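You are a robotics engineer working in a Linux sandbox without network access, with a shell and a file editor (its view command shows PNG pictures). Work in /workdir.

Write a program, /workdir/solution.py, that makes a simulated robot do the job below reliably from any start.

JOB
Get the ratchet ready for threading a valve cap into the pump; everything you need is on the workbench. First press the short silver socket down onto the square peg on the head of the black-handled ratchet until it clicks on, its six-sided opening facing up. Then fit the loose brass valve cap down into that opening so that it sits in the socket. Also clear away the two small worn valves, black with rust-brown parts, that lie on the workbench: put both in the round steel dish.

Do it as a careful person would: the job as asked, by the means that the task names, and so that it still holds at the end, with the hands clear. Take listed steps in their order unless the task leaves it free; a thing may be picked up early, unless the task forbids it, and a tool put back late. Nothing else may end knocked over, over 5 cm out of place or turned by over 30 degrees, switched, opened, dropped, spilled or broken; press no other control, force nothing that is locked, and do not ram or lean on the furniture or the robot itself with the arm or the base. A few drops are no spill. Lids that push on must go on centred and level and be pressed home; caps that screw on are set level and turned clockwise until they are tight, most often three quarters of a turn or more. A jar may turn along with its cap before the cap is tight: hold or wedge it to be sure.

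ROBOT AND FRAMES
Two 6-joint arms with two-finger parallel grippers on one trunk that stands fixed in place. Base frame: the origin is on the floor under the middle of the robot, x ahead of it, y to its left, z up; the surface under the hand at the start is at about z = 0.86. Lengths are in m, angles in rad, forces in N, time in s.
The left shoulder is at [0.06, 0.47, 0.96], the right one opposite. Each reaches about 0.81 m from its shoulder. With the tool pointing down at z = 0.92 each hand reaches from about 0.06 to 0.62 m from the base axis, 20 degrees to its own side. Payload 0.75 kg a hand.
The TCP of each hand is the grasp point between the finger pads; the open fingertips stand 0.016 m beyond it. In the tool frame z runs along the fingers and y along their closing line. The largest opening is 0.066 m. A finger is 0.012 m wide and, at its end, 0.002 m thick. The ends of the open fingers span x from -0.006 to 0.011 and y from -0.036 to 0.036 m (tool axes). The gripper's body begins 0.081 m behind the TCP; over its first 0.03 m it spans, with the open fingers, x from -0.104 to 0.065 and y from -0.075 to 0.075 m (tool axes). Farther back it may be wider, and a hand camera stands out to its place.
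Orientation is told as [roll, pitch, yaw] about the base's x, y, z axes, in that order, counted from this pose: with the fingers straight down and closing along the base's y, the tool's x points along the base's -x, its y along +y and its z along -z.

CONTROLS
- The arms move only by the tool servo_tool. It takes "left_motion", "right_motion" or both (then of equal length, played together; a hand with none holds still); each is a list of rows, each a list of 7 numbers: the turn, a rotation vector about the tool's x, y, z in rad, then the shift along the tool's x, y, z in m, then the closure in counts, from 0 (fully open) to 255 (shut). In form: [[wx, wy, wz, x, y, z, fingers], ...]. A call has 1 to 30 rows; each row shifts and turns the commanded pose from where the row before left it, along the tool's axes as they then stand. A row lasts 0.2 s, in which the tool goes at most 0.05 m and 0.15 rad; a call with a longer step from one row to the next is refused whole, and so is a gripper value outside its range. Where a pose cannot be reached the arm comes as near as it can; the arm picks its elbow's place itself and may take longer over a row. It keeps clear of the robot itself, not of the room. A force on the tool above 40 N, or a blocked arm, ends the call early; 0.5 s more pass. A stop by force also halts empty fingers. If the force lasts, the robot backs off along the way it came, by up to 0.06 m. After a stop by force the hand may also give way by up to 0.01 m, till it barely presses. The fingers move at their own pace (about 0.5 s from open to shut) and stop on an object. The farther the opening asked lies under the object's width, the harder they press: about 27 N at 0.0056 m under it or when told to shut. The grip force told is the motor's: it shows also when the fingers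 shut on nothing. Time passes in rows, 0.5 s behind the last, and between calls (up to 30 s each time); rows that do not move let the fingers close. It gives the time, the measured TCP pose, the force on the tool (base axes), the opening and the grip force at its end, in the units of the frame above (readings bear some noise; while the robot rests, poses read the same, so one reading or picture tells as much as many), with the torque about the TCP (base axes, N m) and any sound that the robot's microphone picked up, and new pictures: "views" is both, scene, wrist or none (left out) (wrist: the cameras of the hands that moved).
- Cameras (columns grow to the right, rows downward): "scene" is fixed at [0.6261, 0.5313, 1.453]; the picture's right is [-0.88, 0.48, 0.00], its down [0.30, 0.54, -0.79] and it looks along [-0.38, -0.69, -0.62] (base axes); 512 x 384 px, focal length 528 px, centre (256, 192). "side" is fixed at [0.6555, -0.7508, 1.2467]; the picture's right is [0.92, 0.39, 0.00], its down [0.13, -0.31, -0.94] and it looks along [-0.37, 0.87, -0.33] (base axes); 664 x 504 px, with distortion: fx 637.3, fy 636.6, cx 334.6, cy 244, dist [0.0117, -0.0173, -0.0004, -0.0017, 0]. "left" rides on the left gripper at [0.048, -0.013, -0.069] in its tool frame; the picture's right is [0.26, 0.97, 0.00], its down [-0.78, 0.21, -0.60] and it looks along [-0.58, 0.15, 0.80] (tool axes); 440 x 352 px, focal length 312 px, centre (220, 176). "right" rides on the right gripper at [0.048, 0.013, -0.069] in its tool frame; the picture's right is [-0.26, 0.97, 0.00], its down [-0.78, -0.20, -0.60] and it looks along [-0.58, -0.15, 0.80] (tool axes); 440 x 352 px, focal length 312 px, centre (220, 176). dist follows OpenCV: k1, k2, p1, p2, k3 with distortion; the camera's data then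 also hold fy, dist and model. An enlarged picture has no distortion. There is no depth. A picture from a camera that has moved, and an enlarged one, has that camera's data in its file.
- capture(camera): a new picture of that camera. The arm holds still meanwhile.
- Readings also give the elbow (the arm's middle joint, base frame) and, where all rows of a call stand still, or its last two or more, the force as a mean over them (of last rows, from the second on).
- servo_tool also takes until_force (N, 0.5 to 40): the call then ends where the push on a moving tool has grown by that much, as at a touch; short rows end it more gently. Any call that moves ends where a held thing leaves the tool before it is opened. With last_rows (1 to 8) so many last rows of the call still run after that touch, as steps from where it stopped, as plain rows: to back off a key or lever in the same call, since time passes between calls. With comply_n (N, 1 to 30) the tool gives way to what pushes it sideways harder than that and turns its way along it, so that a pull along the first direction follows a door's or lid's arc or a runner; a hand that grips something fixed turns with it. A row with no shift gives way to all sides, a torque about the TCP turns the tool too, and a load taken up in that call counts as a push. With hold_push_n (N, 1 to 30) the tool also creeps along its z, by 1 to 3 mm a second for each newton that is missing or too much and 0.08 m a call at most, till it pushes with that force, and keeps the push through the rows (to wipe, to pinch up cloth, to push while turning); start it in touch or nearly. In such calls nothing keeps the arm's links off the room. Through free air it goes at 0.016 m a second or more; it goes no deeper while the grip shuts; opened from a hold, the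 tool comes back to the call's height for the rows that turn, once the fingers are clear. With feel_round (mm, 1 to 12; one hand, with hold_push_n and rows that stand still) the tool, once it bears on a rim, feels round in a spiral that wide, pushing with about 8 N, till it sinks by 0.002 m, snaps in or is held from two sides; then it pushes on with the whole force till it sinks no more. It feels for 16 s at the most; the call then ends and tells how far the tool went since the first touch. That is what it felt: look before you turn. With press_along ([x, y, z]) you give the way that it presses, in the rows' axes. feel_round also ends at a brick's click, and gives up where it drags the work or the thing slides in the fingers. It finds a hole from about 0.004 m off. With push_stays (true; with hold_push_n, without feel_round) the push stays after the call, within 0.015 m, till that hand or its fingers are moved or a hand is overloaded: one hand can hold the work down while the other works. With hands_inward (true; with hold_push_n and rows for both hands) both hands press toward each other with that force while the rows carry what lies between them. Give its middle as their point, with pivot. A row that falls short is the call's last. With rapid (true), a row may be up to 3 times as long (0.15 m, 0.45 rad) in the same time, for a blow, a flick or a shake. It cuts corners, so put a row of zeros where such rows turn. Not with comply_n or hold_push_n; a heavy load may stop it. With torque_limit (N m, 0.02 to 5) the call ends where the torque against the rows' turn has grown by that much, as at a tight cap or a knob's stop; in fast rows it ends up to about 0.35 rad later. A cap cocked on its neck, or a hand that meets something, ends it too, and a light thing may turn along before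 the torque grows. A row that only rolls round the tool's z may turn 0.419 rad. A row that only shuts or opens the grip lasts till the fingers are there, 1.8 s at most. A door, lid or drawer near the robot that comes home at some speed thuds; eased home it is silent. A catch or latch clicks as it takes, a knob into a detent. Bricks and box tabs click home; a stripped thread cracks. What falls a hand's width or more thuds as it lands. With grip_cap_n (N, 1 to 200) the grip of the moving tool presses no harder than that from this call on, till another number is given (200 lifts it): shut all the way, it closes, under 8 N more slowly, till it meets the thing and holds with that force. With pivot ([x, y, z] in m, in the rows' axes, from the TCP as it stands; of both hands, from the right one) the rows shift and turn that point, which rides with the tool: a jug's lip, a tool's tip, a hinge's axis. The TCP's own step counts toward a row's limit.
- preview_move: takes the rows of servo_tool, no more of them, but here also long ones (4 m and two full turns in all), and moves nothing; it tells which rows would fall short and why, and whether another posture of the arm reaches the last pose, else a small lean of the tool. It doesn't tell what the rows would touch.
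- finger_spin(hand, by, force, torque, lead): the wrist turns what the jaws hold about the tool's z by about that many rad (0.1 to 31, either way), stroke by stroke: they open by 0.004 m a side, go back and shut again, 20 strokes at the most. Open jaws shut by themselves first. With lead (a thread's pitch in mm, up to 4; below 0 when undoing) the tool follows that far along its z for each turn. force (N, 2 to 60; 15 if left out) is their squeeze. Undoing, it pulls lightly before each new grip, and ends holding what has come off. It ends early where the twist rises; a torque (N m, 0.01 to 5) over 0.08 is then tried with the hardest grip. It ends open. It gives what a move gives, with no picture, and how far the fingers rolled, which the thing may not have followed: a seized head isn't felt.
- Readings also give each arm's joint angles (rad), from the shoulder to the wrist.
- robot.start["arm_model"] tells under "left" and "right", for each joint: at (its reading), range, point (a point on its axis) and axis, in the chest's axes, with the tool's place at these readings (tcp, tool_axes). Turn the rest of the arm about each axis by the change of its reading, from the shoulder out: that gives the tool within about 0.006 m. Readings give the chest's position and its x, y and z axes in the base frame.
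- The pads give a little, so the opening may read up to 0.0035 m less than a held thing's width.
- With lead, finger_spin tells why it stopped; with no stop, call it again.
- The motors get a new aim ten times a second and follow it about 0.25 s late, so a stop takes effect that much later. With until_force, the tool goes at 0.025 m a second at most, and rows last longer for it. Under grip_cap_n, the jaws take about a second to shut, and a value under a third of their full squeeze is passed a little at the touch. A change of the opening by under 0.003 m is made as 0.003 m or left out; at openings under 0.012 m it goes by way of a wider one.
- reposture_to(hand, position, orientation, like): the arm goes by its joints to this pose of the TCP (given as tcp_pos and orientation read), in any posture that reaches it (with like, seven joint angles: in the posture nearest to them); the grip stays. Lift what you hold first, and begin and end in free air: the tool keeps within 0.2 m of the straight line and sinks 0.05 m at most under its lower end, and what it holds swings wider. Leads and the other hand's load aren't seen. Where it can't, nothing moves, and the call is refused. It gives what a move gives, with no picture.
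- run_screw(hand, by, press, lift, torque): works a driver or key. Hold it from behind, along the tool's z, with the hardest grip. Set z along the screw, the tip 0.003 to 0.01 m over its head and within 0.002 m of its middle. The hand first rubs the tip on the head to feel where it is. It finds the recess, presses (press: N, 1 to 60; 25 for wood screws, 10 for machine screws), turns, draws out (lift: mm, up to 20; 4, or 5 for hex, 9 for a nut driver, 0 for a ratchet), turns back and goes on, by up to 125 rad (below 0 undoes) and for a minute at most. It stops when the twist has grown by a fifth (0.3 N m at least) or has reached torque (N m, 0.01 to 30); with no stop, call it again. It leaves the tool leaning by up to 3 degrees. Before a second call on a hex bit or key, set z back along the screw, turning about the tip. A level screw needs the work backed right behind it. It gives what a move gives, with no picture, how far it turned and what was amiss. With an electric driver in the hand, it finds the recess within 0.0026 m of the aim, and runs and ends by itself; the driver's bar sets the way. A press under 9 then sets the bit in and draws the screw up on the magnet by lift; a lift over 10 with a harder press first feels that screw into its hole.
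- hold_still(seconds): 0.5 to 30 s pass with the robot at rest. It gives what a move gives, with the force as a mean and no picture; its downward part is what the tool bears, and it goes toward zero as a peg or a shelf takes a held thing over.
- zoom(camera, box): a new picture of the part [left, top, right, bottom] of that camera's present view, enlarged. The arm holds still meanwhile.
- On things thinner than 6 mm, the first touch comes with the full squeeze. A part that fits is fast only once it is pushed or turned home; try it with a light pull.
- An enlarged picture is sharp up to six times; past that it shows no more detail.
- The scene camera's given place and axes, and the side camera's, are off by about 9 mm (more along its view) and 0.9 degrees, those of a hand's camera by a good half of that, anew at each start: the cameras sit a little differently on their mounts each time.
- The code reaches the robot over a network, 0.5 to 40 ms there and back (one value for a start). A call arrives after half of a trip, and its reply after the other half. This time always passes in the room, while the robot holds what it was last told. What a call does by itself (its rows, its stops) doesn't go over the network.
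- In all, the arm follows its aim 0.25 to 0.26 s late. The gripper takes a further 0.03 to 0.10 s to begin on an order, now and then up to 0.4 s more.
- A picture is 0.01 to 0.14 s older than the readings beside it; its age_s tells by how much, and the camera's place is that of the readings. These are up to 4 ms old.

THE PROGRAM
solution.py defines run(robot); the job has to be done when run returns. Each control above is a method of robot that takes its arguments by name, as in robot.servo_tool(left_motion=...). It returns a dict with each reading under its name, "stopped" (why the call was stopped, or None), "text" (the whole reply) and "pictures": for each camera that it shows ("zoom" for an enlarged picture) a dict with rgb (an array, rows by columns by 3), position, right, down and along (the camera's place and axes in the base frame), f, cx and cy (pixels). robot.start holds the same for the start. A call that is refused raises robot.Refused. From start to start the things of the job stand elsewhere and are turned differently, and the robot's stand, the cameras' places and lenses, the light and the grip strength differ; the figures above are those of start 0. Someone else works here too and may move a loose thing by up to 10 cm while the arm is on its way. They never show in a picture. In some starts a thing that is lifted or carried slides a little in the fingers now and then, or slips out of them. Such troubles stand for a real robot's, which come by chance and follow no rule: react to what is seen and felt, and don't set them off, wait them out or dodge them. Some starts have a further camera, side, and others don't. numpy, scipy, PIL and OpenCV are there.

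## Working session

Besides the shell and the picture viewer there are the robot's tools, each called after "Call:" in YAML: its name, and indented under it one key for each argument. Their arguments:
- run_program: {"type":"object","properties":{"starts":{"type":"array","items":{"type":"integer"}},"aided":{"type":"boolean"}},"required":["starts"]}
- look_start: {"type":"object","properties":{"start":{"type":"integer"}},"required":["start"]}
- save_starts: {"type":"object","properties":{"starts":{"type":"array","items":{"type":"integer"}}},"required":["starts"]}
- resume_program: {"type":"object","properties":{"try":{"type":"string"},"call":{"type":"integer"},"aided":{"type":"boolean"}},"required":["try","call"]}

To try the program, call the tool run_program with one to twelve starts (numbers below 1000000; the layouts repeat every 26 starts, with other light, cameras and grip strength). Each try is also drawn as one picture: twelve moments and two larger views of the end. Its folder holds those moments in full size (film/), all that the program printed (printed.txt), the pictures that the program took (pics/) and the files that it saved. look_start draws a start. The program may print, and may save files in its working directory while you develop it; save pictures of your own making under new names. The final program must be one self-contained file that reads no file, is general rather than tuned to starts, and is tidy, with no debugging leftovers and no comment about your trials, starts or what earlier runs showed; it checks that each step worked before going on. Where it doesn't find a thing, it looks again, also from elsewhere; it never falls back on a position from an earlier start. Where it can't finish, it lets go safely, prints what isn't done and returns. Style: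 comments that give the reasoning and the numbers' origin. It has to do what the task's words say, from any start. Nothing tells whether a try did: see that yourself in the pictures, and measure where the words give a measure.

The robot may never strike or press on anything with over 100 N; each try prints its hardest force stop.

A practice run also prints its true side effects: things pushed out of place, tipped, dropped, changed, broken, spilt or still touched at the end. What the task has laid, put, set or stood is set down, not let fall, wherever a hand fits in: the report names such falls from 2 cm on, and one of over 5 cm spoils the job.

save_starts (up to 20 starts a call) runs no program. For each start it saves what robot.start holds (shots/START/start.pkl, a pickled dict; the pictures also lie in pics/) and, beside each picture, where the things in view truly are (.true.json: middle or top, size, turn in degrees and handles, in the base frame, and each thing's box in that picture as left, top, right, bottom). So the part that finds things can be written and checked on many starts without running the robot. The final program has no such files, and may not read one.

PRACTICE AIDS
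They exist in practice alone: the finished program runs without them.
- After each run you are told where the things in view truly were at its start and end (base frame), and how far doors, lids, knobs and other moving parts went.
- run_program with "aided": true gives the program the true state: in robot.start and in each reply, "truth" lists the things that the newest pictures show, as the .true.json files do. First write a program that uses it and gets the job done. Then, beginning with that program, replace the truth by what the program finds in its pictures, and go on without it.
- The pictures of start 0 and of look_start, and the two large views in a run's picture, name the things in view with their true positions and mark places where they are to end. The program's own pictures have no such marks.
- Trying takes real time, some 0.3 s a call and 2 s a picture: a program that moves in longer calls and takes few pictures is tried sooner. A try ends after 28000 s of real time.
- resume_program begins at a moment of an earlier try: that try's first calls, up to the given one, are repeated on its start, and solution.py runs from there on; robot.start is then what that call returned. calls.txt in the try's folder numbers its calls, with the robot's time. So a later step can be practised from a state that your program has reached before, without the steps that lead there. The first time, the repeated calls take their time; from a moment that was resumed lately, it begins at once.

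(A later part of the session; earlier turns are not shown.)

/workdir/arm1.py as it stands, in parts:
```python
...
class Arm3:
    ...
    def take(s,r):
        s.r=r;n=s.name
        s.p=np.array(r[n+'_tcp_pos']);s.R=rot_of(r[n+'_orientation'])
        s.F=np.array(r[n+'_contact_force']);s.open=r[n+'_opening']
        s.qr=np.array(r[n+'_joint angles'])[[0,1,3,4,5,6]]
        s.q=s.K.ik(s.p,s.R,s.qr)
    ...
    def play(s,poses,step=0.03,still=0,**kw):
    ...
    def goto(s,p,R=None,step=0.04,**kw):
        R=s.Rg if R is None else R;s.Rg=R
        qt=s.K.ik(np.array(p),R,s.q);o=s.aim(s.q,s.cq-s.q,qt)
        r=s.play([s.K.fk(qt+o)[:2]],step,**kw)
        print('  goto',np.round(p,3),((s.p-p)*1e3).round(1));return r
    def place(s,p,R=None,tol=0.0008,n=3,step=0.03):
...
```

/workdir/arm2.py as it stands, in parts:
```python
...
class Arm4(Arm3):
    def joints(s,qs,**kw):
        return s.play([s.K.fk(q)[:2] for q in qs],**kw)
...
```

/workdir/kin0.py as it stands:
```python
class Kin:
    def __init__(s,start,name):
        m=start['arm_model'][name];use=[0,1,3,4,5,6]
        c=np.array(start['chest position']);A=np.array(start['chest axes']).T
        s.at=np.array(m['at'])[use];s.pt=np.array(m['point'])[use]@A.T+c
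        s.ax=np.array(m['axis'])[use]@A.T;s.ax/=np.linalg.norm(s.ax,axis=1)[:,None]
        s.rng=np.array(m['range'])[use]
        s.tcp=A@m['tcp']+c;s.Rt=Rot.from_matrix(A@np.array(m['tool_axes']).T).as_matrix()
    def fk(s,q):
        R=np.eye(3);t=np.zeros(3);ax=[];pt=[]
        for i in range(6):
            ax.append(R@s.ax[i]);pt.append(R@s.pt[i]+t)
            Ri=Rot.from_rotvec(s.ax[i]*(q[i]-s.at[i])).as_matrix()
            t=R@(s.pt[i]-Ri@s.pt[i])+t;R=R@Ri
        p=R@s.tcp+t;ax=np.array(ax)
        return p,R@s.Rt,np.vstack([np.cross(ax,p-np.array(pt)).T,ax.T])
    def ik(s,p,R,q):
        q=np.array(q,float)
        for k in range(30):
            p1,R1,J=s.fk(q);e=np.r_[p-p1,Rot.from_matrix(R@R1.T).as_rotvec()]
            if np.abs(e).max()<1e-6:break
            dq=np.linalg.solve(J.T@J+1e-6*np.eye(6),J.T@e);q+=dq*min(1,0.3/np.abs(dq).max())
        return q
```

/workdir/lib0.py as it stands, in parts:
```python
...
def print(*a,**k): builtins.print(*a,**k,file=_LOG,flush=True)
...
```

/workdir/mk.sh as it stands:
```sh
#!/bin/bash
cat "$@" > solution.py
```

Call:
resume_program:
  try: "runs/011_start26"
  call: 18
  aided: true

```text
start 26: the program ran to its end; ended at 88 s after 85 calls; force stops 0; side effects: socket is still touched; picture: runs/015_start26/film.png
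truly, at the start (base frame, m): ratchet wrench drive middle [0.36, 0.042, 0.887], turned to -0.0 degrees (shut 0.0, open 360.0); brass valve cap middle [0.516, 0.066, 0.873], turned -172.0 degrees; wrench socket middle [0.417, 0.13, 0.876], turned -42.0 degrees; worn valve middle [0.41, -0.048, 0.869], turned 50.0 degrees; steel parts dish middle [0.414, -0.218, 0.881], turned -31.0 degrees; worn valve middle [0.412, 0.04, 0.869], turned -33.0 degrees; ratchet wrench middle [0.36, 0.153, 0.874], turned -90.0 degrees; coupler sleeve middle [0.618, 0.218, 1.209], slid to -0.0 (shut 0.0, open 0.005); wheel middle [0.593, -0.084, 0.962], turned to -0.0 degrees (shut 0.0, open 360.0); off button middle [0.616, -0.112, 1.194], slid to -0.0 (shut 0.0, open 0.004); on button middle [0.616, -0.112, 1.214], slid to -0.0 (shut 0.0, open 0.004); brass blanking plug middle [0.685, 0.083, 1.208], turned 0.0 degrees; flat screwdriver middle [0.552, 0.467, 0.87], turned 1.0 degrees; pressure knob middle [0.689, 0.218, 1.279], turned to 0.0 degrees (shut 0.0, open 330.0); warning tag middle [0.689, -0.256, 1.099], turned to -0.0 degrees (shut 0.0, open 80.0)
truly, at the end (base frame, m): ratchet wrench drive middle [0.36, 0.041, 0.887], turned to 0.8 degrees (shut 0.0, open 360.0); brass valve cap middle [0.516, 0.066, 0.873], turned -172.0 degrees; wrench socket middle [0.351, 0.051, 0.914], turned -90.0 degrees; worn valve middle [0.41, -0.048, 0.869], turned 50.0 degrees; steel parts dish middle [0.414, -0.218, 0.881], turned -31.0 degrees; worn valve middle [0.412, 0.04, 0.869], turned -33.0 degrees; ratchet wrench middle [0.36, 0.152, 0.874], turned -90.0 degrees; wheel middle [0.593, -0.084, 0.962], turned to -0.0 degrees (shut 0.0, open 360.0); off button middle [0.616,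 -0.112, 1.194], slid to -0.0 (shut 0.0, open 0.004); coupler sleeve middle [0.618, 0.218, 1.209], slid to -0.0 (shut 0.0, open 0.005); on button middle [0.616, -0.112, 1.214], slid to -0.0 (shut 0.0, open 0.004); brass blanking plug middle [0.685, 0.083, 1.208], turned 0.0 degrees; flat screwdriver middle [0.552, 0.467, 0.87], turned 1.0 degrees
truly, parts that move: ratchet wrench drive turns from 0 (shut) to 360 (open) degrees: -0 at the start, -0 to 0.8 on the way, 0.8 at the end; coupler sleeve slides from 0 (shut) to 5 (open) mm: -0 at the start, -0 to -0 on the way, -0 at the end; wheel turns from 0 (shut) to 360 (open) degrees: -0 at the start, -0 to -0 on the way, -0 at the end; off button slides from 0 (shut) to 4 (open) mm: -0 at the start, -0 to -0 on the way, -0 at the end; on button slides from 0 (shut) to 4 (open) mm: -0 at the start, -0 to -0 on the way, -0 at the end; pressure knob turns from 0 (shut) to 330 (open) degrees: 0 at the start, 0 to 0 on the way, 0 at the end; warning tag turns from 0 (shut) to 80 (open) degrees: -0 at the start, -0 to -0 on the way, -0 at the end
```

```bash
cd /workdir && grep -v "goto\|place" runs/015_start26/log.txt | cut -c1-300
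```

```text
  fine [[0.6, 1.6, 2.0], [-0.7, 1.4, -1.1], [-0.9, 0.7, -1.7], [-0.3, -1.7, -0.9], [-0.3, -1.7, -0.9]] [  1.9  10.8   1.5   2.7 -10.8   0.7] [-0.4 -0.  -0. ]
PROBE -4 flat 2.9 [[-0.1, -1.8, 3.8], [-0.2, -1.9, 3.8]] [ 2. 11.  9.  1. -6.  2.] (([0.36, 0.04, 0.911], -91.0, 14), [0.36, 0.042, 0.887], 0.0)
  fine [[0.7, 1.3, 1.6], [-0.6, -0.1, -0.2], [-1.0, -0.4, -1.4], [-0.9, -0.7, -1.4], [-0.8, -0.7, -1.4]] [-0.4 10.   1.1  8.6 -9.5 -6.6] [-0.1  0.1  0.1]
PROBE -2 flat 2.3 [[-0.8, -0.8, 3.0], [-0.3, -1.2, 2.8]] [  1.  11.   9.   4. -16.  -3.] (([0.358, 0.043, 0.91], -90.0, 13), [0.36, 0.042, 0.887], 0.1)
  fine [[1.7, 1.8, 2.6], [-0.4, -0.4, -0.3], [-0.7, -0.5, -1.4], [-1.4, -0.1, -2.9], [-1.3, -0.3, -3.0]] [  2.5   8.6   2.2   3.2 -15.6   0.8] [-0.3  0.2 -0. ]
PROBE 0 flat 1.8 [[-0.3, -1.7, 1.5], [-0.2, -1.7, 1.0], [-0.2, -1.7, 1.0]] [  2.   9.  13.   6. -11.  -5.] (([0.357, 0.044, 0.908], -90.0, 13), [0.36, 0.041, 0.887], 0.1)
  fine [[1.1, 0.1, 1.4], [0.2, 0.1, -0.3], [-0.6, -0.5, -0.5], [-0.7, -0.5, -0.8], [-0.6, -0.5, -2.3]] [ 1.4  5.9  3.9  6.7 -8.5 -3.5] [0.  0.2 0.3]
PROBE 1 flat 1.5 [[-0.4, -1.0, 1.0], [-0.2, -2.0, 0.7]] [  1.   5.  13.   5. -12.  -3.] (([0.356, 0.044, 0.908], -90.0, 13), [0.36, 0.041, 0.887], 0.6)
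  fine [[1.1, 0.5, 2.1], [-0.9, -0.1, 0.1], [-0.9, 0.0, -1.2], [-0.4, -1.4, -0.8], [-0.5, -1.4, -1.0]] [ 1.6  8.6  4.9  3.3 -7.8 -2.9] [-0.3  0.1  0.3]
PROBE 2 flat 1.3 [[-0.3, -1.4, 1.6], [-0.3, -1.1, 0.8], [-0.3, -1.0, 0.8]] [ 2. 11. 11.  3. -5. -1.] (([0.356, 0.046, 0.908], -90.0, 13), [0.36, 0.041, 0.887], 0.7)
  fine [[1.1, 0.0, 2.1], [-0.4, 1.0, -0.7], [-0.3, 0.6, -2.1], [-0.0, -0.0, -2.0], [0.1, -0.3, -2.0]] [  2.4   7.2   3.8   5.9 -15.4  -0.9] [-0.   0.   0.1]
PROBE 3 flat 1.0 [[0.3, -0.9, 1.0], [0.9, -2.1, 0.9]] [  1.   7.  13.   7. -12.  -4.] (([0.356, 0.046, 0.908], -90.0, 13), [0.36, 0.041, 0.887], 0.7)
  fine [[0.3, 1.0, 1.9], [-0.6, 0.5, -1.1], [-1.0, 0.6, -1.7], [-0.5, -0.9, -1.9], [-0.5, -1.0, -1.9]] [ -1.5   6.9   5.7   9.1 -18.9  -9.8] [0.1 0.  0.1]
PROBE 4 flat 0.7 [[0.1, -1.8, 0.9], [0.9, -2.6, 0.8]] [-1.  7. 12.  9. -8. -9.] (([0.355, 0.046, 0.908], -90.0, 13), [0.36, 0.041, 0.887], 0.7)
  fine [[0.9, 0.3, 2.3], [-0.6, -0.3, 0.2], [-0.7, -0.2, -0.0], [-1.0, -0.3, -0.7], [-1.1, -0.3, -0.9]] [-1.6  8.7  3.6  6.5 -6.5 -6.3] [-0.1 -0.2  0. ]
PROBE 6 flat 0.2 [[-0.7, -1.4, 0.3], [-0.6, -1.5, 0.2]] [-1. 10. 10.  5. -8. -5.] (([0.353, 0.048, 0.907], -90.0, 13), [0.36, 0.041, 0.887], 0.8)
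  fine [[1.1, 0.4, 2.6], [-0.5, 0.1, -0.8], [-0.9, -0.2, -1.7], [-0.8, -0.2, -1.8], [0.2, -1.8, -1.0]] [-0.8 10.   3.6  6.2 -5.9 -7. ] [-0.4 -0.1  0.4]
PROBE 8 flat -0.3 [[-0.1, -1.5, 0.2], [0.0, -1.5, 0.2]] [-0. 10. 11.  4. -4. -6.] (([0.352, 0.05, 0.907], -90.0, 13), [0.36, 0.041, 0.887], 0.8)
```

```bash
cd /workdir && cat > e7.py <<'EOF'
def run(robot):
    L=Arm4(robot,'left');L.grip=255
    L.lag=np.array([3,10,7,5,-6,0])*1e-3
    L.cq=L.q+np.array([2,13,3,5,-3,0])*1e-3;L.cp,L.cR,_=L.K.fk(L.cq)
    L.goto(L.p+[0,0,0.07])
    L.place(L.p,n=1)
    q0=L.q.copy();c0=L.cq.copy()
    for j in range(6):
        for k in range(10):
            dq=np.zeros(6);dq[j]=L.SIDE[j]*(0.0007 if j<3 else 0.0015)
            L.joints([L.cq+dq])
            print(j,((L.cq-c0)*1e3).round(1),((L.q-q0)*1e3).round(1),L.r['clock'])
    for k in range(10):
        L.joints([L.cq+L.SIDE*0.001])
        print('all',((L.cq-c0)*1e3).round(1),((L.q-q0)*1e3).round(1),L.r['clock'])
    for k in range(4):
        L.joints([L.cq])
        print('still',((L.cq-c0)*1e3).round(1),((L.q-q0)*1e3).round(1),L.r['clock'])
EOF
./mk.sh lib0.py kin0.py arm1.py arm2.py e7.py
```

```text
(no output)
```

Call:
resume_program:
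  try: "runs/011_start26"
  call: 18

```text
start 26: the program ran to its end; ended at 77 s after 76 calls; force stops 0; side effects: socket is still touched; picture: runs/016_start26/film.png
truly, at the start (base frame, m): ratchet wrench drive middle [0.36, 0.042, 0.887], turned to -0.0 degrees (shut 0.0, open 360.0); brass valve cap middle [0.516, 0.066, 0.873], turned -172.0 degrees; wrench socket middle [0.417, 0.13, 0.876], turned -42.0 degrees; worn valve middle [0.41, -0.048, 0.869], turned 50.0 degrees; steel parts dish middle [0.414, -0.218, 0.881], turned -31.0 degrees; worn valve middle [0.412, 0.04, 0.869], turned -33.0 degrees; ratchet wrench middle [0.36, 0.153, 0.874], turned -90.0 degrees; coupler sleeve middle [0.618, 0.218, 1.209], slid to -0.0 (shut 0.0, open 0.005); wheel middle [0.593, -0.084, 0.962], turned to -0.0 degrees (shut 0.0, open 360.0); off button middle [0.616, -0.112, 1.194], slid to -0.0 (shut 0.0, open 0.004); on button middle [0.616, -0.112, 1.214], slid to -0.0 (shut 0.0, open 0.004); brass blanking plug middle [0.685, 0.083, 1.208], turned 0.0 degrees; flat screwdriver middle [0.552, 0.467, 0.87], turned 1.0 degrees; pressure knob middle [0.689, 0.218, 1.279], turned to 0.0 degrees (shut 0.0, open 330.0); warning tag middle [0.689, -0.256, 1.099], turned to -0.0 degrees (shut 0.0, open 80.0)
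truly, at the end (base frame, m): ratchet wrench drive middle [0.36, 0.042, 0.887], turned to -0.0 degrees (shut 0.0, open 360.0); brass valve cap middle [0.516, 0.066, 0.873], turned -172.0 degrees; wrench socket middle [0.347, 0.032, 0.961], turned -90.0 degrees; worn valve middle [0.41, -0.048, 0.869], turned 50.0 degrees; steel parts dish middle [0.414, -0.218, 0.881], turned -31.0 degrees; worn valve middle [0.412, 0.04, 0.869], turned -33.0 degrees; ratchet wrench middle [0.36, 0.153, 0.874], turned -90.0 degrees; wheel middle [0.593, -0.084, 0.962], turned to -0.0 degrees (shut 0.0, open 360.0); off button middle [0.616, -0.112, 1.194], slid to -0.0 (shut 0.0, open 0.004); on button middle [0.616, -0.112, 1.214], slid to -0.0 (shut 0.0, open 0.004); coupler sleeve middle [0.618, 0.218, 1.209], slid to -0.0 (shut 0.0, open 0.005); brass blanking plug middle [0.685, 0.083, 1.208], turned 0.0 degrees
truly, parts that move: ratchet wrench drive turns from 0 (shut) to 360 (open) degrees: -0 at the start, -0 to -0 on the way, -0 at the end; coupler sleeve slides from 0 (shut) to 5 (open) mm: -0 at the start, -0 to -0 on the way, -0 at the end; wheel turns from 0 (shut) to 360 (open) degrees: -0 at the start, -0 to -0 on the way, -0 at the end; off button slides from 0 (shut) to 4 (open) mm: -0 at the start, -0 to -0 on the way, -0 at the end; on button slides from 0 (shut) to 4 (open) mm: -0 at the start, -0 to -0 on the way, -0 at the end; pressure knob turns from 0 (shut) to 330 (open) degrees: 0 at the start, 0 to 0 on the way, 0 at the end; warning tag turns from 0 (shut) to 80 (open) degrees: -0 at the start, -0 to -0 on the way, -0 at the end
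```

```bash
cd /workdir && grep -v "goto\|place" runs/016_start26/log.txt | cut -c1-300
```

```text
0 [ 0.7 -0.   0.  -0.  -0.  -0. ] [ 0.1  0.3  5.2 -0.6 -4.6 -0.2] 24.2
0 [ 1.4 -0.   0.  -0.  -0.  -0. ] [ 1.5  2.3  2.2 -0.2 -1.   1.3] 24.9
0 [ 2.1 -0.   0.   0.  -0.  -0. ] [ 2.5  1.7  4.2 -0.3 -2.5  2.2] 25.6
0 [ 2.8 -0.   0.   0.  -0.  -0. ] [ 2.9  1.2  6.5 -0.3 -4.2  2.4] 26.4
0 [ 3.5 -0.   0.   0.  -0.  -0. ] [ 3.   0.9  7.6 -0.3 -5.1  2.5] 27.1
0 [ 4.2 -0.   0.   0.  -0.  -0. ] [ 5.3  1.1  7.6 -0.5 -5.4  4.8] 27.8
0 [ 4.9 -0.   0.   0.  -0.  -0. ] [ 5.7  1.6  7.5 -0.5 -5.8  5.2] 28.5
0 [ 5.6 -0.   0.   0.  -0.  -0. ] [ 5.7  1.6  8.2 -0.5 -6.4  5.1] 29.2
0 [ 6.3 -0.   0.   0.  -0.  -0. ] [ 5.5  2.3  9.7  0.3 -9.3  1.8] 29.9
0 [ 7. -0.  0.  0. -0. -0.] [ 7.2  3.4  9.2 -0.2 -9.   1.5] 30.7
1 [ 7.   0.7  0.   0.  -0.  -0. ] [  7.4   3.1  10.6  -0.2 -10.2   1.6] 31.4
1 [ 7.   1.4  0.   0.  -0.  -0. ] [  7.6   2.8  11.4  -0.2 -10.7   1.8] 32.1
1 [ 7.   2.1  0.   0.  -0.  -0. ] [  8.2   3.4  12.1  -1.3 -14.1   2.5] 32.8
1 [ 7.   2.8  0.   0.  -0.  -0. ] [ 8.4  4.8 11.9 -0.  -8.2  1.4] 33.5
1 [ 7.   3.5  0.   0.  -0.  -0. ] [ 8.4  4.8 11.9 -0.  -8.2  1.4] 34.2
1 [ 7.   4.2  0.   0.  -0.  -0. ] [ 8.4  4.8 12.2 -0.  -8.5  1.4] 35.0
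1 [ 7.   4.9  0.   0.  -0.  -0. ] [ 7.9  6.1 10.3  1.6 -6.8  1.8] 35.7
1 [ 7.   5.6  0.   0.  -0.  -0. ] [ 7.9  6.1 10.7  1.6 -7.1  1.8] 36.4
1 [ 7.   6.3  0.   0.  -0.  -0. ] [ 8.   6.4 10.4  1.6 -7.2  1.9] 37.1
1 [ 7.  7.  0.  0. -0. -0.] [ 8.   6.4 10.7  1.6 -7.6  1.9] 37.8
2 [ 7.   7.   0.7  0.  -0.  -0. ] [ 7.9  6.1 12.   1.6 -8.5  1.7] 38.6
2 [ 7.   7.   1.4  0.  -0.  -0. ] [ 8.4  6.9 11.6  0.7 -9.5  2.3] 39.3
2 [ 7.   7.   2.1  0.  -0.  -0. ] [ 8.2  7.2 11.8  1.6 -9.3  1. ] 40.0
2 [ 7.   7.   2.8  0.  -0.  -0. ] [  8.2   7.2  13.1   1.6 -10.6   0.9] 40.7
2 [ 7.   7.   3.5  0.  -0.  -0. ] [  8.3   7.   14.2   1.6 -11.5   1. ] 41.4
2 [ 7.   7.   4.2  0.  -0.  -0. ] [  8.5   6.7  15.3   1.6 -12.3   1.1] 42.2
2 [ 7.   7.   4.9  0.  -0.  -0. ] [  7.8   6.8  23.5   2.6 -18.7   1.9] 42.9
2 [ 7.   7.   5.6  0.  -0.  -0. ] [  8.    6.5  24.5   2.6 -19.5   2. ] 43.6
2 [ 7.   7.   6.3  0.  -0.  -0. ] [  8.8   6.8  24.5   0.6 -18.8   3. ] 44.3
2 [ 7.  7.  7.  0. -0. -0.] [  9.    7.6  23.7   0.6 -18.7   3.2] 45.0
3 [ 7.   7.   7.   1.5 -0.  -0. ] [  9.2   7.3  24.7   0.6 -19.5   3.4] 45.8
3 [ 7.  7.  7.  3. -0. -0.] [  9.1   8.5  22.3   7.7 -14.4   2.7] 46.5
3 [ 7.   7.   7.   4.5 -0.  -0. ] [  9.4   8.6  22.1   7.7 -14.4   3. ] 47.2
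3 [ 7.  7.  7.  6. -0. -0.] [  9.4   8.6  22.1   7.7 -14.4   3. ] 47.9
3 [ 7.   7.   7.   7.5 -0.  -0. ] [  9.4   8.6  22.1   7.7 -14.4   3. ] 48.6
3 [ 7.  7.  7.  9. -0. -0.] [  9.5   8.9  21.5   7.7 -14.1   3.1] 49.3
3 [ 7.   7.   7.  10.5 -0.  -0. ] [  8.8   9.9  19.9   9.4 -12.3   2.4] 50.0
3 [ 7.  7.  7. 12. -0. -0.] [  9.1  10.   20.    9.4 -12.6   2.7] 50.8
3 [ 7.   7.   7.  13.5 -0.  -0. ] [  8.8   8.3  22.9  16.  -12.7   1.7] 51.5
3 [ 7.  7.  7. 15. -0. -0.] [  8.9   8.6  22.   16.  -12.1   1.9] 52.2
4 [ 7.   7.   7.  15.  -1.5 -0. ] [  8.9   9.2  20.6  16.  -11.4   1.9] 52.9
4 [ 7.  7.  7. 15. -3. -0.] [ 9.1 12.1 15.1 16.  -8.7  2.3] 53.6
4 [ 7.   7.   7.  15.  -4.5 -0. ] [ 9.  12.7 13.7 16.  -8.   2.3] 54.4
4 [ 7.  7.  7. 15. -6. -0.] [  9.2  12.5  14.4  18.9 -12.6   2.1] 55.1
4 [ 7.   7.   7.  15.  -7.5 -0. ] [  8.4  13.3  14.7  21.3 -15.6   2.9] 55.8
4 [ 7.  7.  7. 15. -9. -0.] [  8.4  13.3  15.   21.3 -15.9   2.9] 56.5
4 [  7.    7.    7.   15.  -10.5  -0. ] [  8.2  14.1  13.5  21.3 -15.3   2.7] 57.3
4 [  7.   7.   7.  15. -12.  -0.] [  8.4  13.9  13.9  17.6 -20.5   3.2] 58.0
4 [  7.    7.    7.   15.  -13.5  -0. ] [  8.1  15.6  11.8  18.5 -19.4   0.8] 58.7
4 [  7.   7.   7.  15. -15.  -0.] [  8.2  15.3  12.6  18.5 -19.9   0.9] 59.4
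5 [  7.    7.    7.   15.  -15.    1.5] [  8.4  14.9  13.5  17.6 -21.2   3.2] 60.1
5 [  7.   7.   7.  15. -15.   3.] [  8.4  14.9  13.9  17.6 -21.5   3.2] 60.9
5 [  7.    7.    7.   15.  -15.    4.5] [  8.3  14.6  14.5  17.6 -21.8   3. ] 61.6
5 [  7.   7.   7.  15. -15.   6.] [  8.3  14.6  14.8  17.6 -22.1   3. ] 62.3
5 [  7.    7.    7.   15.  -15.    7.5] [  8.4  14.4  15.1  17.3 -22.5   6.1] 63.0
5 [  7.   7.   7.  15. -15.   9.] [  8.3  14.6  15.   17.4 -22.6   5.9] 63.7
5 [  7.    7.    7.   15.  -15.   10.5] [  8.3  14.6  15.   17.4 -22.6   5.9] 64.4
5 [  7.   7.   7.  15. -15.  12.] [  8.3  14.7  15.3  17.4 -22.9   5.9] 65.2
5 [  7.    7.    7.   15.  -15.   13.5] [  7.5  15.8  13.5  18.9 -21.1   7.1] 65.9
5 [  7.   7.   7.  15. -15.  15.] [  8.1  16.8  12.   17.2 -19.6  14.9] 66.6
all [  8.   8.   8.  16. -16.  16.] [  8.3  17.1  11.4  17.2 -19.3  15. ] 67.3
all [  9.   9.   9.  17. -17.  17.] [  9.   14.9  18.   17.8 -28.2  15.3] 68.1
all [ 10.  10.  10.  18. -18.  18.] [ 10.3  15.7  17.3  17.7 -28.4  16.5] 68.9
all [ 11.  11.  11.  19. -19.  19.] [ 11.7  15.7  20.5  19.3 -30.5  17.6] 69.6
all [ 12.  12.  12.  20. -20.  20.] [ 13.5  15.5  21.4  17.5 -32.5  19.5] 70.3
all [ 13.  13.  13.  21. -21.  21.] [ 13.8  16.1  21.   23.3 -32.4  19.1] 71.0
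all [ 14.  14.  14.  22. -22.  22.] [ 13.8  17.1  20.   23.3 -32.4  19.2] 71.7
all [ 15.  15.  15.  23. -23.  23.] [ 15.7  17.9  22.3  24.3 -33.7  20.8] 72.5
all [ 16.  16.  16.  24. -24.  24.] [ 18.   16.2  30.9  24.2 -40.7  22.5] 73.2
all [ 17.  17.  17.  25. -25.  25.] [ 18.5  17.6  29.4  24.1 -40.7  22.9] 73.9
still [ 17.  17.  17.  25. -25.  25.] [ 18.6  17.4  30.4  24.1 -41.5  23. ] 74.6
still [ 17.  17.  17.  25. -25.  25.] [ 18.3  17.3  31.8  24.2 -42.9  22.6] 75.3
still [ 17.  17.  17.  25. -25.  25.] [ 18.5  17.1  33.2  24.2 -44.   22.7] 76.1
still [ 17.  17.  17.  25. -25.  25.] [ 18.   17.9  32.3  25.9 -42.8  22. ] 76.8
```

```bash
cd /workdir && cat > e7.py <<'EOF'
def run(robot):
    L=Arm4(robot,'left');L.grip=255
    L.lag=np.array([3,10,7,5,-6,0])*1e-3
    L.cq=L.q+np.array([2,13,3,5,-3,0])*1e-3;L.cp,L.cR,_=L.K.fk(L.cq)
    L.goto(L.p+[0,0,0.07])
    L.place(L.p,n=1)
    q0=L.q.copy();c0=L.cq.copy();p0=L.p.copy();cp0=L.cp.copy();qr0=L.qr.copy();R0_=L.R.copy()
    print(L.r['text'])
    def show(tag): print(tag,'cp',((L.cp-cp0)*1e3).round(1),'p',((L.p-p0)*1e3).round(1),'rot',(Rot.from_matrix(L.R@R0_.T).as_rotvec()*1e3).round(0),'q',((L.q-q0)*1e3).round(1),'raw',((L.qr-qr0)*1e3).round(0),L.F,L.r['clock'])
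    for k in range(6):
        L.take(robot.servo_tool(left_motion=[[0,0,0,0,0,0,255]]));show('still')
    for k in range(3):
        L.take(robot.hold_still(seconds=3));show('hold')
    for k in range(4):
        L.take(robot.servo_tool(left_motion=[[0,0,0,0,0,0,255]]*5));show('still5')
    for k in range(14):
        L.play([(L.cp+[0,0,-0.0005],L.cR)]);show('down')
    for k in range(14):
        L.play([(L.cp+[0.0005,0,0],L.cR)]);show('x')
    for k in range(14):
        L.play([(L.cp+[0,0.0005,0],L.cR)]);show('y')
EOF
./mk.sh lib0.py kin0.py arm1.py arm2.py e7.py
```

```text
(no output)
```

Call:
resume_program:
  try: "runs/011_start26"
  call: 18

```text
start 26: the program ran to its end; ended at 75 s after 57 calls; force stops 0; side effects: socket is still touched; picture: runs/017_start26/film.png
truly, at the start (base frame, m): ratchet wrench drive middle [0.36, 0.042, 0.887], turned to -0.0 degrees (shut 0.0, open 360.0); brass valve cap middle [0.516, 0.066, 0.873], turned -172.0 degrees; wrench socket middle [0.417, 0.13, 0.876], turned -42.0 degrees; worn valve middle [0.41, -0.048, 0.869], turned 50.0 degrees; steel parts dish middle [0.414, -0.218, 0.881], turned -31.0 degrees; worn valve middle [0.412, 0.04, 0.869], turned -33.0 degrees; ratchet wrench middle [0.36, 0.153, 0.874], turned -90.0 degrees; coupler sleeve middle [0.618, 0.218, 1.209], slid to -0.0 (shut 0.0, open 0.005); wheel middle [0.593, -0.084, 0.962], turned to -0.0 degrees (shut 0.0, open 360.0); off button middle [0.616, -0.112, 1.194], slid to -0.0 (shut 0.0, open 0.004); on button middle [0.616, -0.112, 1.214], slid to -0.0 (shut 0.0, open 0.004); brass blanking plug middle [0.685, 0.083, 1.208], turned 0.0 degrees; flat screwdriver middle [0.552, 0.467, 0.87], turned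 1.0 degrees; pressure knob middle [0.689, 0.218, 1.279], turned to 0.0 degrees (shut 0.0, open 330.0); warning tag middle [0.689, -0.256, 1.099], turned to -0.0 degrees (shut 0.0, open 80.0)
truly, at the end (base frame, m): ratchet wrench drive middle [0.36, 0.042, 0.887], turned to -0.0 degrees (shut 0.0, open 360.0); brass valve cap middle [0.516, 0.066, 0.873], turned -172.0 degrees; wrench socket middle [0.363, 0.047, 0.959], turned -90.0 degrees; worn valve middle [0.41, -0.048, 0.869], turned 50.0 degrees; steel parts dish middle [0.414, -0.218, 0.881], turned -31.0 degrees; worn valve middle [0.412, 0.04, 0.869], turned -33.0 degrees; ratchet wrench middle [0.36, 0.153, 0.874], turned -90.0 degrees; wheel middle [0.593, -0.084, 0.962], turned to -0.0 degrees (shut 0.0, open 360.0); off button middle [0.616, -0.112, 1.194], slid to -0.0 (shut 0.0, open 0.004); on button middle [0.616, -0.112, 1.214], slid to -0.0 (shut 0.0, open 0.004); coupler sleeve middle [0.618, 0.218, 1.209], slid to -0.0 (shut 0.0, open 0.005); brass blanking plug middle [0.685, 0.083, 1.208], turned 0.0 degrees; flat screwdriver middle [0.552, 0.467, 0.87], turned 1.0 degrees
truly, parts that move: ratchet wrench drive turns from 0 (shut) to 360 (open) degrees: -0 at the start, -0 to -0 on the way, -0 at the end; coupler sleeve slides from 0 (shut) to 5 (open) mm: -0 at the start, -0 to -0 on the way, -0 at the end; wheel turns from 0 (shut) to 360 (open) degrees: -0 at the start, -0 to -0 on the way, -0 at the end; off button slides from 0 (shut) to 4 (open) mm: -0 at the start, -0 to -0 on the way, -0 at the end; on button slides from 0 (shut) to 4 (open) mm: -0 at the start, -0 to -0 on the way, -0 at the end; pressure knob turns from 0 (shut) to 330 (open) degrees: 0 at the start, 0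 to 0 on the way, 0 at the end; warning tag turns from 0 (shut) to 80 (open) degrees: -0 at the start, -0 to -0 on the way, -0 at the end
```

```bash
cd /workdir && grep -v "goto\|place" runs/017_start26/log.txt | cut -c1-300
```

```text
clock: 23.5
left_tcp_pos: [0.3571, 0.0429, 0.9936]
left_orientation: [0.002, -0.099, -1.556]
left_contact_force: [1.6, -2.2, 6.4]
left_ft_torque: [0.34, 0.11, -0.04]
left_opening: 0.0273
left_grip_force: 32.5
left_joint angles: [0.941, 0.534, 0.0, 1.023, 0.056, 1.504, -0.618]
left_elbow: [0.1798, 0.305, 1.188]
right_tcp_pos: [0.199, -0.4233, 1.0874]
right_orientation: [0.002, 0.0, -0.003]
right_contact_force: [3.3, 1.2, 1.7]
right_ft_torque: [-0.05, -0.06, -0.04]
right_opening: 0.0661
right_grip_force: 0.1
right_joint angles: [0.323, -0.7, 0.0, 2.07, 0.002, 1.77, 0.326]
right_elbow: [-0.0799, -0.517, 1.2281]
left joints allow a turn about the tool's z of: [2.443, -3.665]
chest position: [0.0001, 0.0, 0.9601]
chest axes: [[1.0, 0.0, 0.0], [0.0, 1.0, 0.0], [0.0, 0.0, 1.0]]
still cp [0. 0. 0.] p [ 0.   0.  -0.4] rot [ 1.  0. -1.] q [ 0.2  0.7  0.  -0.5  0.1 -0.8] raw [ 0.  0.  0.  0. -1.  0.] [ 1.4 -1.7  5.5] 24.2
still cp [0. 0. 0.] p [ 0.   0.  -1.1] rot [ 1.  2. -1.] q [-0.5  1.7  0.7  1.2 -0.4 -1.7] raw [ 1.  0.  2.  0. -1.  0.] [1.4 0.5 4.5] 24.9
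still cp [0. 0. 0.] p [-0.1  0.  -1.3] rot [ 1.  2. -1.] q [-0.3  1.5  1.8  1.2 -1.2 -1.5] raw [ 1.  2.  2.  0. -1.  0.] [ 0.6 -0.8  3.5] 25.6
still cp [0. 0. 0.] p [-0.1  0.  -1.6] rot [ 1.  2. -1.] q [-0.3  1.4  2.8  1.2 -2.2 -1.6] raw [ 1.  2.  2.  0. -1.  0.] [0.3 0.  4.4] 26.4
still cp [0. 0. 0.] p [-0.2 -0.1 -1.6] rot [ 1.  2. -1.] q [-0.   1.5  2.7  1.2 -2.2 -1.3] raw [ 1.  2.  2.  0. -1.  0.] [0.9 0.3 3.1] 27.1
still cp [0. 0. 0.] p [-0.3 -0.1 -1.8] rot [ 3.  2. -1.] q [ 0.6  2.7  1.2 -0.1 -0.3 -0.6] raw [ 1.  2.  2.  0. -1.  0.] [0.  0.4 3.9] 27.8
hold cp [0. 0. 0.] p [-0.5  0.  -2.8] rot [ 3.  4. -1.] q [ 0.2  2.8  4.4  1.6 -2.4 -1.4] raw [ 1.  4.  3.  0. -1.  0.] [-0.8  2.6  3.2] 31.3
hold cp [0. 0. 0.] p [-0.5 -0.2 -3.6] rot [ 5.  6. -2.] q [ 0.2  6.   1.6  2.1 -0.  -1.4] raw [ 1.  4.  5.  0. -3.  0.] [-1.7  2.   0.7] 34.8
hold cp [0. 0. 0.] p [-0.9 -0.1 -4.1] rot [ 5.  6. -2.] q [ 0.7  4.6  5.7  2.1 -2.7 -1. ] raw [ 1.  5.  5.  0. -3.  0.] [-1.9  2.   0.2] 38.3
still5 cp [0. 0. 0.] p [-0.9 -0.1 -4.4] rot [ 7.  5. -1.] q [ 1.5  5.5  5.   0.  -1.9 -0.1] raw [ 1.  5.  5.  0. -3.  0.] [-1.5  3.1  0.1] 39.8
still5 cp [0. 0. 0.] p [-1.  -0.2 -4.6] rot [ 7.  5. -1.] q [ 1.8  5.6  5.5  0.  -2.5  0.2] raw [ 1.  5.  5.  0. -3.  0.] [-2.   3.8  0.6] 41.4
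still5 cp [0. 0. 0.] p [-0.9 -0.2 -5. ] rot [ 7.  5. -1.] q [ 1.6  5.8  6.4  0.  -3.7 -0.1] raw [ 1.  5.  5.  0. -3.  0.] [-2.6  3.   0.5] 42.9
still5 cp [0. 0. 0.] p [-0.9 -0.2 -5.2] rot [ 7.  7. -2.] q [ 1.   6.8  5.4  1.7 -2.4 -0.8] raw [ 1.  5.  5.  0. -3.  0.] [-2.9  4.  -0.1] 44.4
down cp [ 0.   0.  -0.5] p [-0.9 -0.3 -5.3] rot [ 7.  7. -2.] q [ 1.1  7.2  5.1  1.7 -2.5 -0.7] raw [ 1.  5.  5.  0. -3.  0.] [-1.1  1.6  2.4] 45.1
down cp [ 0.  0. -1.] p [-0.9 -0.3 -5.4] rot [ 7.  7. -2.] q [ 1.1  7.2  5.4  1.7 -2.9 -0.7] raw [ 1.  7.  5.  2. -3.  0.] [-0.8  2.3  1.7] 45.8
down cp [ 0.   0.  -1.5] p [-0.6 -1.  -5.4] rot [ 3.  5. -1.] q [ 1.2  6.6  6.7  2.4 -8.  -0.8] raw [ 1.  7.  7.  2. -8.  0.] [ 2.6 -3.3  4.2] 46.5
down cp [ 0.  0. -2.] p [-0.6 -1.  -5.6] rot [ 5.  5. -1.] q [ 1.6  8.   4.8  1.2 -5.9 -0.2] raw [ 1.  7.  7.  2. -8.  0.] [ 2.5 -2.7  4.6] 47.3
down cp [ 0.   0.  -2.5] p [-0.7 -1.  -5.8] rot [ 5.  5. -1.] q [ 1.8  7.8  5.9  1.2 -6.8 -0.1] raw [ 1.  7.  7.  2. -8.  0.] [ 0.6 -2.4  4.7] 48.0
down cp [ 0.  0. -3.] p [-0.6 -0.7 -7.5] rot [ 5.  5. -1.] q [  1.3   7.   12.9   1.3 -12.9  -0.9] raw [  1.   7.  12.   2. -12.   0.] [-0.2  1.7  2.2] 48.7
down cp [ 0.   0.  -3.5] p [-0.6 -0.7 -7.6] rot [ 5.  5. -1.] q [  1.3   7.   13.3   1.3 -13.3  -1. ] raw [  1.   7.  12.   2. -12.   0.] [-3.1  4.6  0.5] 49.4
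down cp [ 0.  0. -4.] p [-0.3 -1.1 -7.7] rot [ 3.  5. -1.] q [  0.8   7.8  12.4   2.5 -14.8  -1.5] raw [  1.   7.  12.   2. -15.   0.] [ 0.7 -1.3  3.6] 50.1
down cp [ 0.   0.  -4.5] p [-0.3 -1.1 -7.9] rot [ 3.  5. -1.] q [  0.8   7.8  13.1   2.5 -15.5  -1.6] raw [  1.   7.  12.   2. -15.   0.] [ 0.5 -0.3  3.7] 50.9
down cp [ 0.  0. -5.] p [-0.6 -1.  -8.2] rot [ 5.  5. -1.] q [  1.6   8.1  13.4   1.2 -14.5  -0.7] raw [  1.   7.  14.   2. -15.   0.] [ 1.2 -0.2  3.8] 51.6
down cp [ 0.   0.  -5.5] p [-0.6 -1.3 -9.4] rot [ 3.  4. -1.] q [  1.8   7.2  18.9   1.6 -21.4  -0.8] raw [  3.   9.  17.   2. -20.   0.] [ 4.1 -3.7  5.3] 52.3
down cp [ 0.  0. -6.] p [ -0.7  -1.2 -10.1] rot [ 5.  5. -1.] q [  2.    8.6  18.9   1.2 -20.5  -0.6] raw [  3.   9.  19.   2. -20.   0.] [ 4.2 -4.2  4.7] 53.0
down cp [ 0.   0.  -6.5] p [ -0.5  -1.5 -10.3] rot [ 3.  4. -1.] q [  1.9   8.3  20.2   1.6 -23.7  -0.8] raw [  3.   9.  19.   2. -24.   0.] [ 3.6 -4.6  4.7] 53.7
down cp [ 0.  0. -7.] p [ -0.9  -1.2 -11.8] rot [ 5.  5. -1.] q [  2.3   8.2  25.2   1.2 -26.5  -0.6] raw [  3.   9.  22.   2. -26.   0.] [ 3.7 -5.   4.3] 54.5
x cp [ 0.5  0.  -7. ] p [ -0.9  -1.2 -11.9] rot [ 5.  5. -1.] q [  2.3   8.2  25.5   1.2 -26.8  -0.7] raw [  3.   9.  24.   2. -26.   0.] [-3.2  4.9  1. ] 55.2
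x cp [ 1.  0. -7.] p [ -0.9  -1.3 -12. ] rot [ 5.  5. -1.] q [  2.4   8.6  25.2   1.2 -26.9  -0.5] raw [  3.   9.  24.   2. -26.   0.] [-11.6  15.3  -5. ] 55.9
x cp [ 1.5  0.  -7. ] p [ -0.8  -1.3 -11.9] rot [ 5.  5. -1.] q [  2.3   8.8  24.5   1.2 -26.4  -0.7] raw [  3.   9.  22.   2. -26.   0.] [-10.9  14.8  -5.5] 56.6
x cp [ 2.  0. -7.] p [ -1.   -1.6 -12.5] rot [ 6.  7. -2.] q [  2.5  11.1  22.6   2.3 -24.8  -0.5] raw [  3.  11.  22.   2. -26.   0.] [-12.9  17.6  -6. ] 57.3
x cp [ 2.5  0.  -7. ] p [ -0.9  -1.6 -12.4] rot [ 4.  7. -2.] q [  1.9  10.   24.3   3.5 -27.   -1.3] raw [  3.  11.  22.   2. -26.   0.] [-12.4  16.4  -5.6] 58.0
x cp [ 3.  0. -7.] p [  0.7  -2.  -12.5] rot [ 4.  6. -2.] q [  0.1  15.   16.2   2.8 -24.3  -2.8] raw [  1.  14.  15.   2. -24.  -2.] [-10.2  14.4  -5.1] 58.8
x cp [ 3.5  0.  -7. ] p [  1.2  -1.7 -12.5] rot [ 4.  6. -2.] q [ -1.   15.2  15.8   2.9 -24.1  -4. ] raw [  0.  14.  15.   2. -22.  -2.] [-10.7  13.3  -4.7] 59.5
x cp [ 4.  0. -7.] p [  1.2  -1.6 -12.4] rot [ 4.  6. -2.] q [ -1.1  14.8  16.1   2.9 -24.   -4.1] raw [  0.  16.  14.   2. -22.  -3.] [-9.9 13.5 -5.4] 60.2
x cp [ 4.5  0.  -7. ] p [  1.7  -1.3 -12.4] rot [ 4.  6. -2.] q [ -2.3  15.1  15.7   3.  -23.8  -5.2] raw [ -2.  16.  14.   2. -22.  -3.] [-11.7  15.2  -4.5] 60.9
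x cp [ 5.  0. -7.] p [  2.3  -1.1 -12.4] rot [ 4.  6. -2.] q [ -3.4  15.9  14.2   3.1 -23.1  -6.4] raw [ -2.  16.  14.   2. -22.  -5.] [-11.6  15.5  -5.9] 61.6
x cp [ 5.5  0.  -7. ] p [  2.4  -1.2 -12.3] rot [ 4.  6. -2.] q [ -3.5  16.5  12.9   3.1 -22.4  -6.4] raw [ -2.  16.  14.   2. -22.  -5.] [-11.2  14.7  -5.6] 62.3
x cp [ 6.  0. -7.] p [  3.5  -0.5 -12. ] rot [ 4.  6. -4.] q [ -6.1  17.   11.1   3.4 -20.8 -10.9] raw [ -6.  18.  10.   2. -20.  -9.] [-13.   18.   -7.8] 63.1
x cp [ 6.5  0.  -7. ] p [  3.6  -0.6 -12. ] rot [ 4.  6. -4.] q [ -6.2  17.6  10.    3.4 -20.3 -10.9] raw [ -6.  18.   8.   2. -20.  -9.] [-13.6  17.   -5.7] 63.8
x cp [ 7.  0. -7.] p [  4.   -1.2 -11.9] rot [ 4.  6. -4.] q [ -6.1  20.8   4.3   3.4 -17.8 -10.7] raw [ -6.  21.   3.   2. -17.  -9.] [-14.6  16.8  -7.3] 64.5
y cp [ 7.   0.5 -7. ] p [  4.1  -1.2 -11.8] rot [ 4.  6. -4.] q [ -6.2  21.    3.6   3.4 -17.3 -10.8] raw [ -6.  21.   3.   2. -17.  -9.] [-12.9  17.5  -6.3] 65.2
y cp [ 7.  1. -7.] p [  4.5  -1.1 -11.8] rot [ 4.  6. -4.] q [ -7.   21.7   2.4   3.4 -16.8 -11.6] raw [ -6.  21.   2.   2. -17.  -9.] [-9.3 11.4 -2.3] 65.9
y cp [ 7.   1.5 -7. ] p [  4.8  -0.7 -11.8] rot [ 4.  6. -4.] q [ -7.9  21.1   3.5   3.5 -17.2 -12.5] raw [ -7.  21.   2.   2. -17. -10.] [ 3.4 -6.6  4.6] 66.6
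y cp [ 7.  2. -7.] p [  4.8  -0.6 -12. ] rot [ 4.  6. -4.] q [ -8.1  20.8   4.7   3.5 -18.1 -12.7] raw [ -7.  21.   2.   2. -17. -10.] [ 2.8 -5.5  4.4] 67.4
y cp [ 7.   2.5 -7. ] p [  4.8  -0.5 -12.2] rot [ 4.  6. -4.] q [ -8.2  20.4   6.    3.5 -19.  -12.9] raw [ -7.  21.   3.   2. -17. -10.] [ 3.2 -4.   3.7] 68.1
y cp [ 7.  3. -7.] p [  5.    0.3 -13.6] rot [ 8.  7. -3.] q [ -8.8  21.5   8.6   2.  -18.8 -12.6] raw [ -9.  21.   7.   2. -19. -12.] [ 5.5 -7.   5.7] 68.8
y cp [ 7.   3.5 -7. ] p [  5.1   0.3 -13.8] rot [ 8.  7. -3.] q [ -9.   21.8   8.8   2.  -19.3 -12.8] raw [ -9.  21.   8.   2. -19. -12.] [ 4.7 -6.6  3.7] 69.5
y cp [ 7.  4. -7.] p [  5.2   1.2 -16.1] rot [12.  9. -4.] q [ -9.9  23.   14.2   1.4 -21.4 -15. ] raw [ -9.  21.  15.   2. -22. -14.] [ 6.8 -8.   4.9] 70.2
y cp [ 7.   4.5 -7. ] p [  5.2   1.3 -16.3] rot [12. 11. -4.] q [-10.7  23.7  13.7   3.1 -20.3 -15.9] raw [-11.  21.  15.   2. -22. -14.] [ 4.9 -8.5  4.2] 71.0
y cp [ 7.  5. -7.] p [  5.4   2.6 -18.7] rot [14. 13. -4.] q [-12.7  22.3  23.8   3.7 -26.2 -18.5] raw [-11.  23.  22.   2. -26. -16.] [  7.4 -10.9   4. ] 71.7
y cp [ 7.   5.5 -7. ] p [  5.4   2.6 -18.8] rot [15. 13. -3.] q [-12.4  23.   23.    3.  -25.3 -17.1] raw [-11.  21.  24.   2. -26. -16.] [ 4.6 -7.2  2.5] 72.4
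y cp [ 7.  6. -7.] p [  5.5   2.7 -18.8] rot [15. 13. -3.] q [-12.7  22.9  23.1   3.  -25.4 -17.4] raw [-12.  21.  24.   2. -26. -16.] [ 5.2 -7.6  1.5] 73.1
y cp [ 7.   6.5 -7. ] p [  5.6   3.7 -20.2] rot [17. 14. -2.] q [-13.9  21.8  29.6   2.7 -28.5 -17.8] raw [-12.  21.  28.   2. -27. -17.] [  8.6 -12.6   3.6] 73.8
y cp [ 7.  7. -7.] p [  5.7   3.8 -20.4] rot [17. 14. -2.] q [-14.1  21.7  30.4   2.7 -29.2 -18.2] raw [-14.  21.  29.   2. -27. -17.] [  8.2 -12.1   3.9] 74.5
```

```bash
cd /workdir && cat > e7.py <<'EOF'
def run(robot):
    L=Arm4(robot,'left');L.grip=255
    L.lag=np.array([3,10,7,5,-6,0])*1e-3
    L.cq=L.q+np.array([2,13,3,5,-3,0])*1e-3;L.cp,L.cR,_=L.K.fk(L.cq)
    L.goto(L.p+[0,0,0.07])
    L.place(L.p,n=1)
    q0=L.q.copy();c0=L.cq.copy();p0=L.p.copy();cp0=L.cp.copy();qr0=L.qr.copy();R0_=L.R.copy()
    def show(tag): print(tag,'cq',((L.cq-c0)*1e3).round(1),'p',((L.p-p0)*1e3).round(1),'raw',((L.qr-qr0)*1e3).round(0),L.F,L.r['left_ft_torque'],L.r['clock'])
    dith=np.array([0,-0.012,0,0,0,0])
    def step(dq):
        c=L.cq+dq;L.joints([c+dith,c])
    step(np.array([0,-0.009,-0.005,0,0.003,0]))
    for k in range(6):
        step(np.zeros(6));show('still')
    for j,st in ((0,0.0005),(2,0.001),(3,0.001),(4,0.0015)):
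        for k in range(14):
            dq=np.zeros(6);dq[j]=L.SIDE[j]*st
            step(dq);show(j)
EOF
./mk.sh lib0.py kin0.py arm1.py arm2.py e7.py
```

```text
(no output)
```

Call:
resume_program:
  try: "runs/011_start26"
  call: 18

```text
start 26: the program ran to its end; ended at 82 s after 65 calls; force stops 0; side effects: socket is still touched; picture: runs/018_start26/film.png
truly, at the start (base frame, m): ratchet wrench drive middle [0.36, 0.042, 0.887], turned to -0.0 degrees (shut 0.0, open 360.0); brass valve cap middle [0.516, 0.066, 0.873], turned -172.0 degrees; wrench socket middle [0.417, 0.13, 0.876], turned -42.0 degrees; worn valve middle [0.41, -0.048, 0.869], turned 50.0 degrees; steel parts dish middle [0.414, -0.218, 0.881], turned -31.0 degrees; worn valve middle [0.412, 0.04, 0.869], turned -33.0 degrees; ratchet wrench middle [0.36, 0.153, 0.874], turned -90.0 degrees; coupler sleeve middle [0.618, 0.218, 1.209], slid to -0.0 (shut 0.0, open 0.005); wheel middle [0.593, -0.084, 0.962], turned to -0.0 degrees (shut 0.0, open 360.0); off button middle [0.616, -0.112, 1.194], slid to -0.0 (shut 0.0, open 0.004); on button middle [0.616, -0.112, 1.214], slid to -0.0 (shut 0.0, open 0.004); brass blanking plug middle [0.685, 0.083, 1.208], turned 0.0 degrees; flat screwdriver middle [0.552, 0.467, 0.87], turned 1.0 degrees; pressure knob middle [0.689, 0.218, 1.279], turned to 0.0 degrees (shut 0.0, open 330.0); warning tag middle [0.689, -0.256, 1.099], turned to -0.0 degrees (shut 0.0, open 80.0)
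truly, at the end (base frame, m): ratchet wrench drive middle [0.36, 0.042, 0.887], turned to -0.0 degrees (shut 0.0, open 360.0); brass valve cap middle [0.516, 0.066, 0.873], turned -172.0 degrees; wrench socket middle [0.351, 0.036, 0.97], turned -90.0 degrees; worn valve middle [0.41, -0.048, 0.869], turned 50.0 degrees; steel parts dish middle [0.414, -0.218, 0.881], turned -31.0 degrees; worn valve middle [0.412, 0.04, 0.869], turned -33.0 degrees; ratchet wrench middle [0.36, 0.153, 0.874], turned -90.0 degrees; wheel middle [0.593, -0.084, 0.962], turned to -0.0 degrees (shut 0.0, open 360.0); off button middle [0.616, -0.112, 1.194], slid to -0.0 (shut 0.0, open 0.004); on button middle [0.616, -0.112, 1.214], slid to -0.0 (shut 0.0, open 0.004); coupler sleeve middle [0.618, 0.218, 1.209], slid to -0.0 (shut 0.0, open 0.005); brass blanking plug middle [0.685, 0.083, 1.208], turned 0.0 degrees
truly, parts that move: ratchet wrench drive turns from 0 (shut) to 360 (open) degrees: -0 at the start, -0 to -0 on the way, -0 at the end; coupler sleeve slides from 0 (shut) to 5 (open) mm: -0 at the start, -0 to -0 on the way, -0 at the end; wheel turns from 0 (shut) to 360 (open) degrees: -0 at the start, -0 to -0 on the way, -0 at the end; off button slides from 0 (shut) to 4 (open) mm: -0 at the start, -0 to -0 on the way, -0 at the end; on button slides from 0 (shut) to 4 (open) mm: -0 at the start, -0 to -0 on the way, -0 at the end; pressure knob turns from 0 (shut) to 330 (open) degrees: 0 at the start, 0 to 0 on the way, 0 at the end; warning tag turns from 0 (shut) to 80 (open) degrees: -0 at the start, -0 to -0 on the way, -0 at the end
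```

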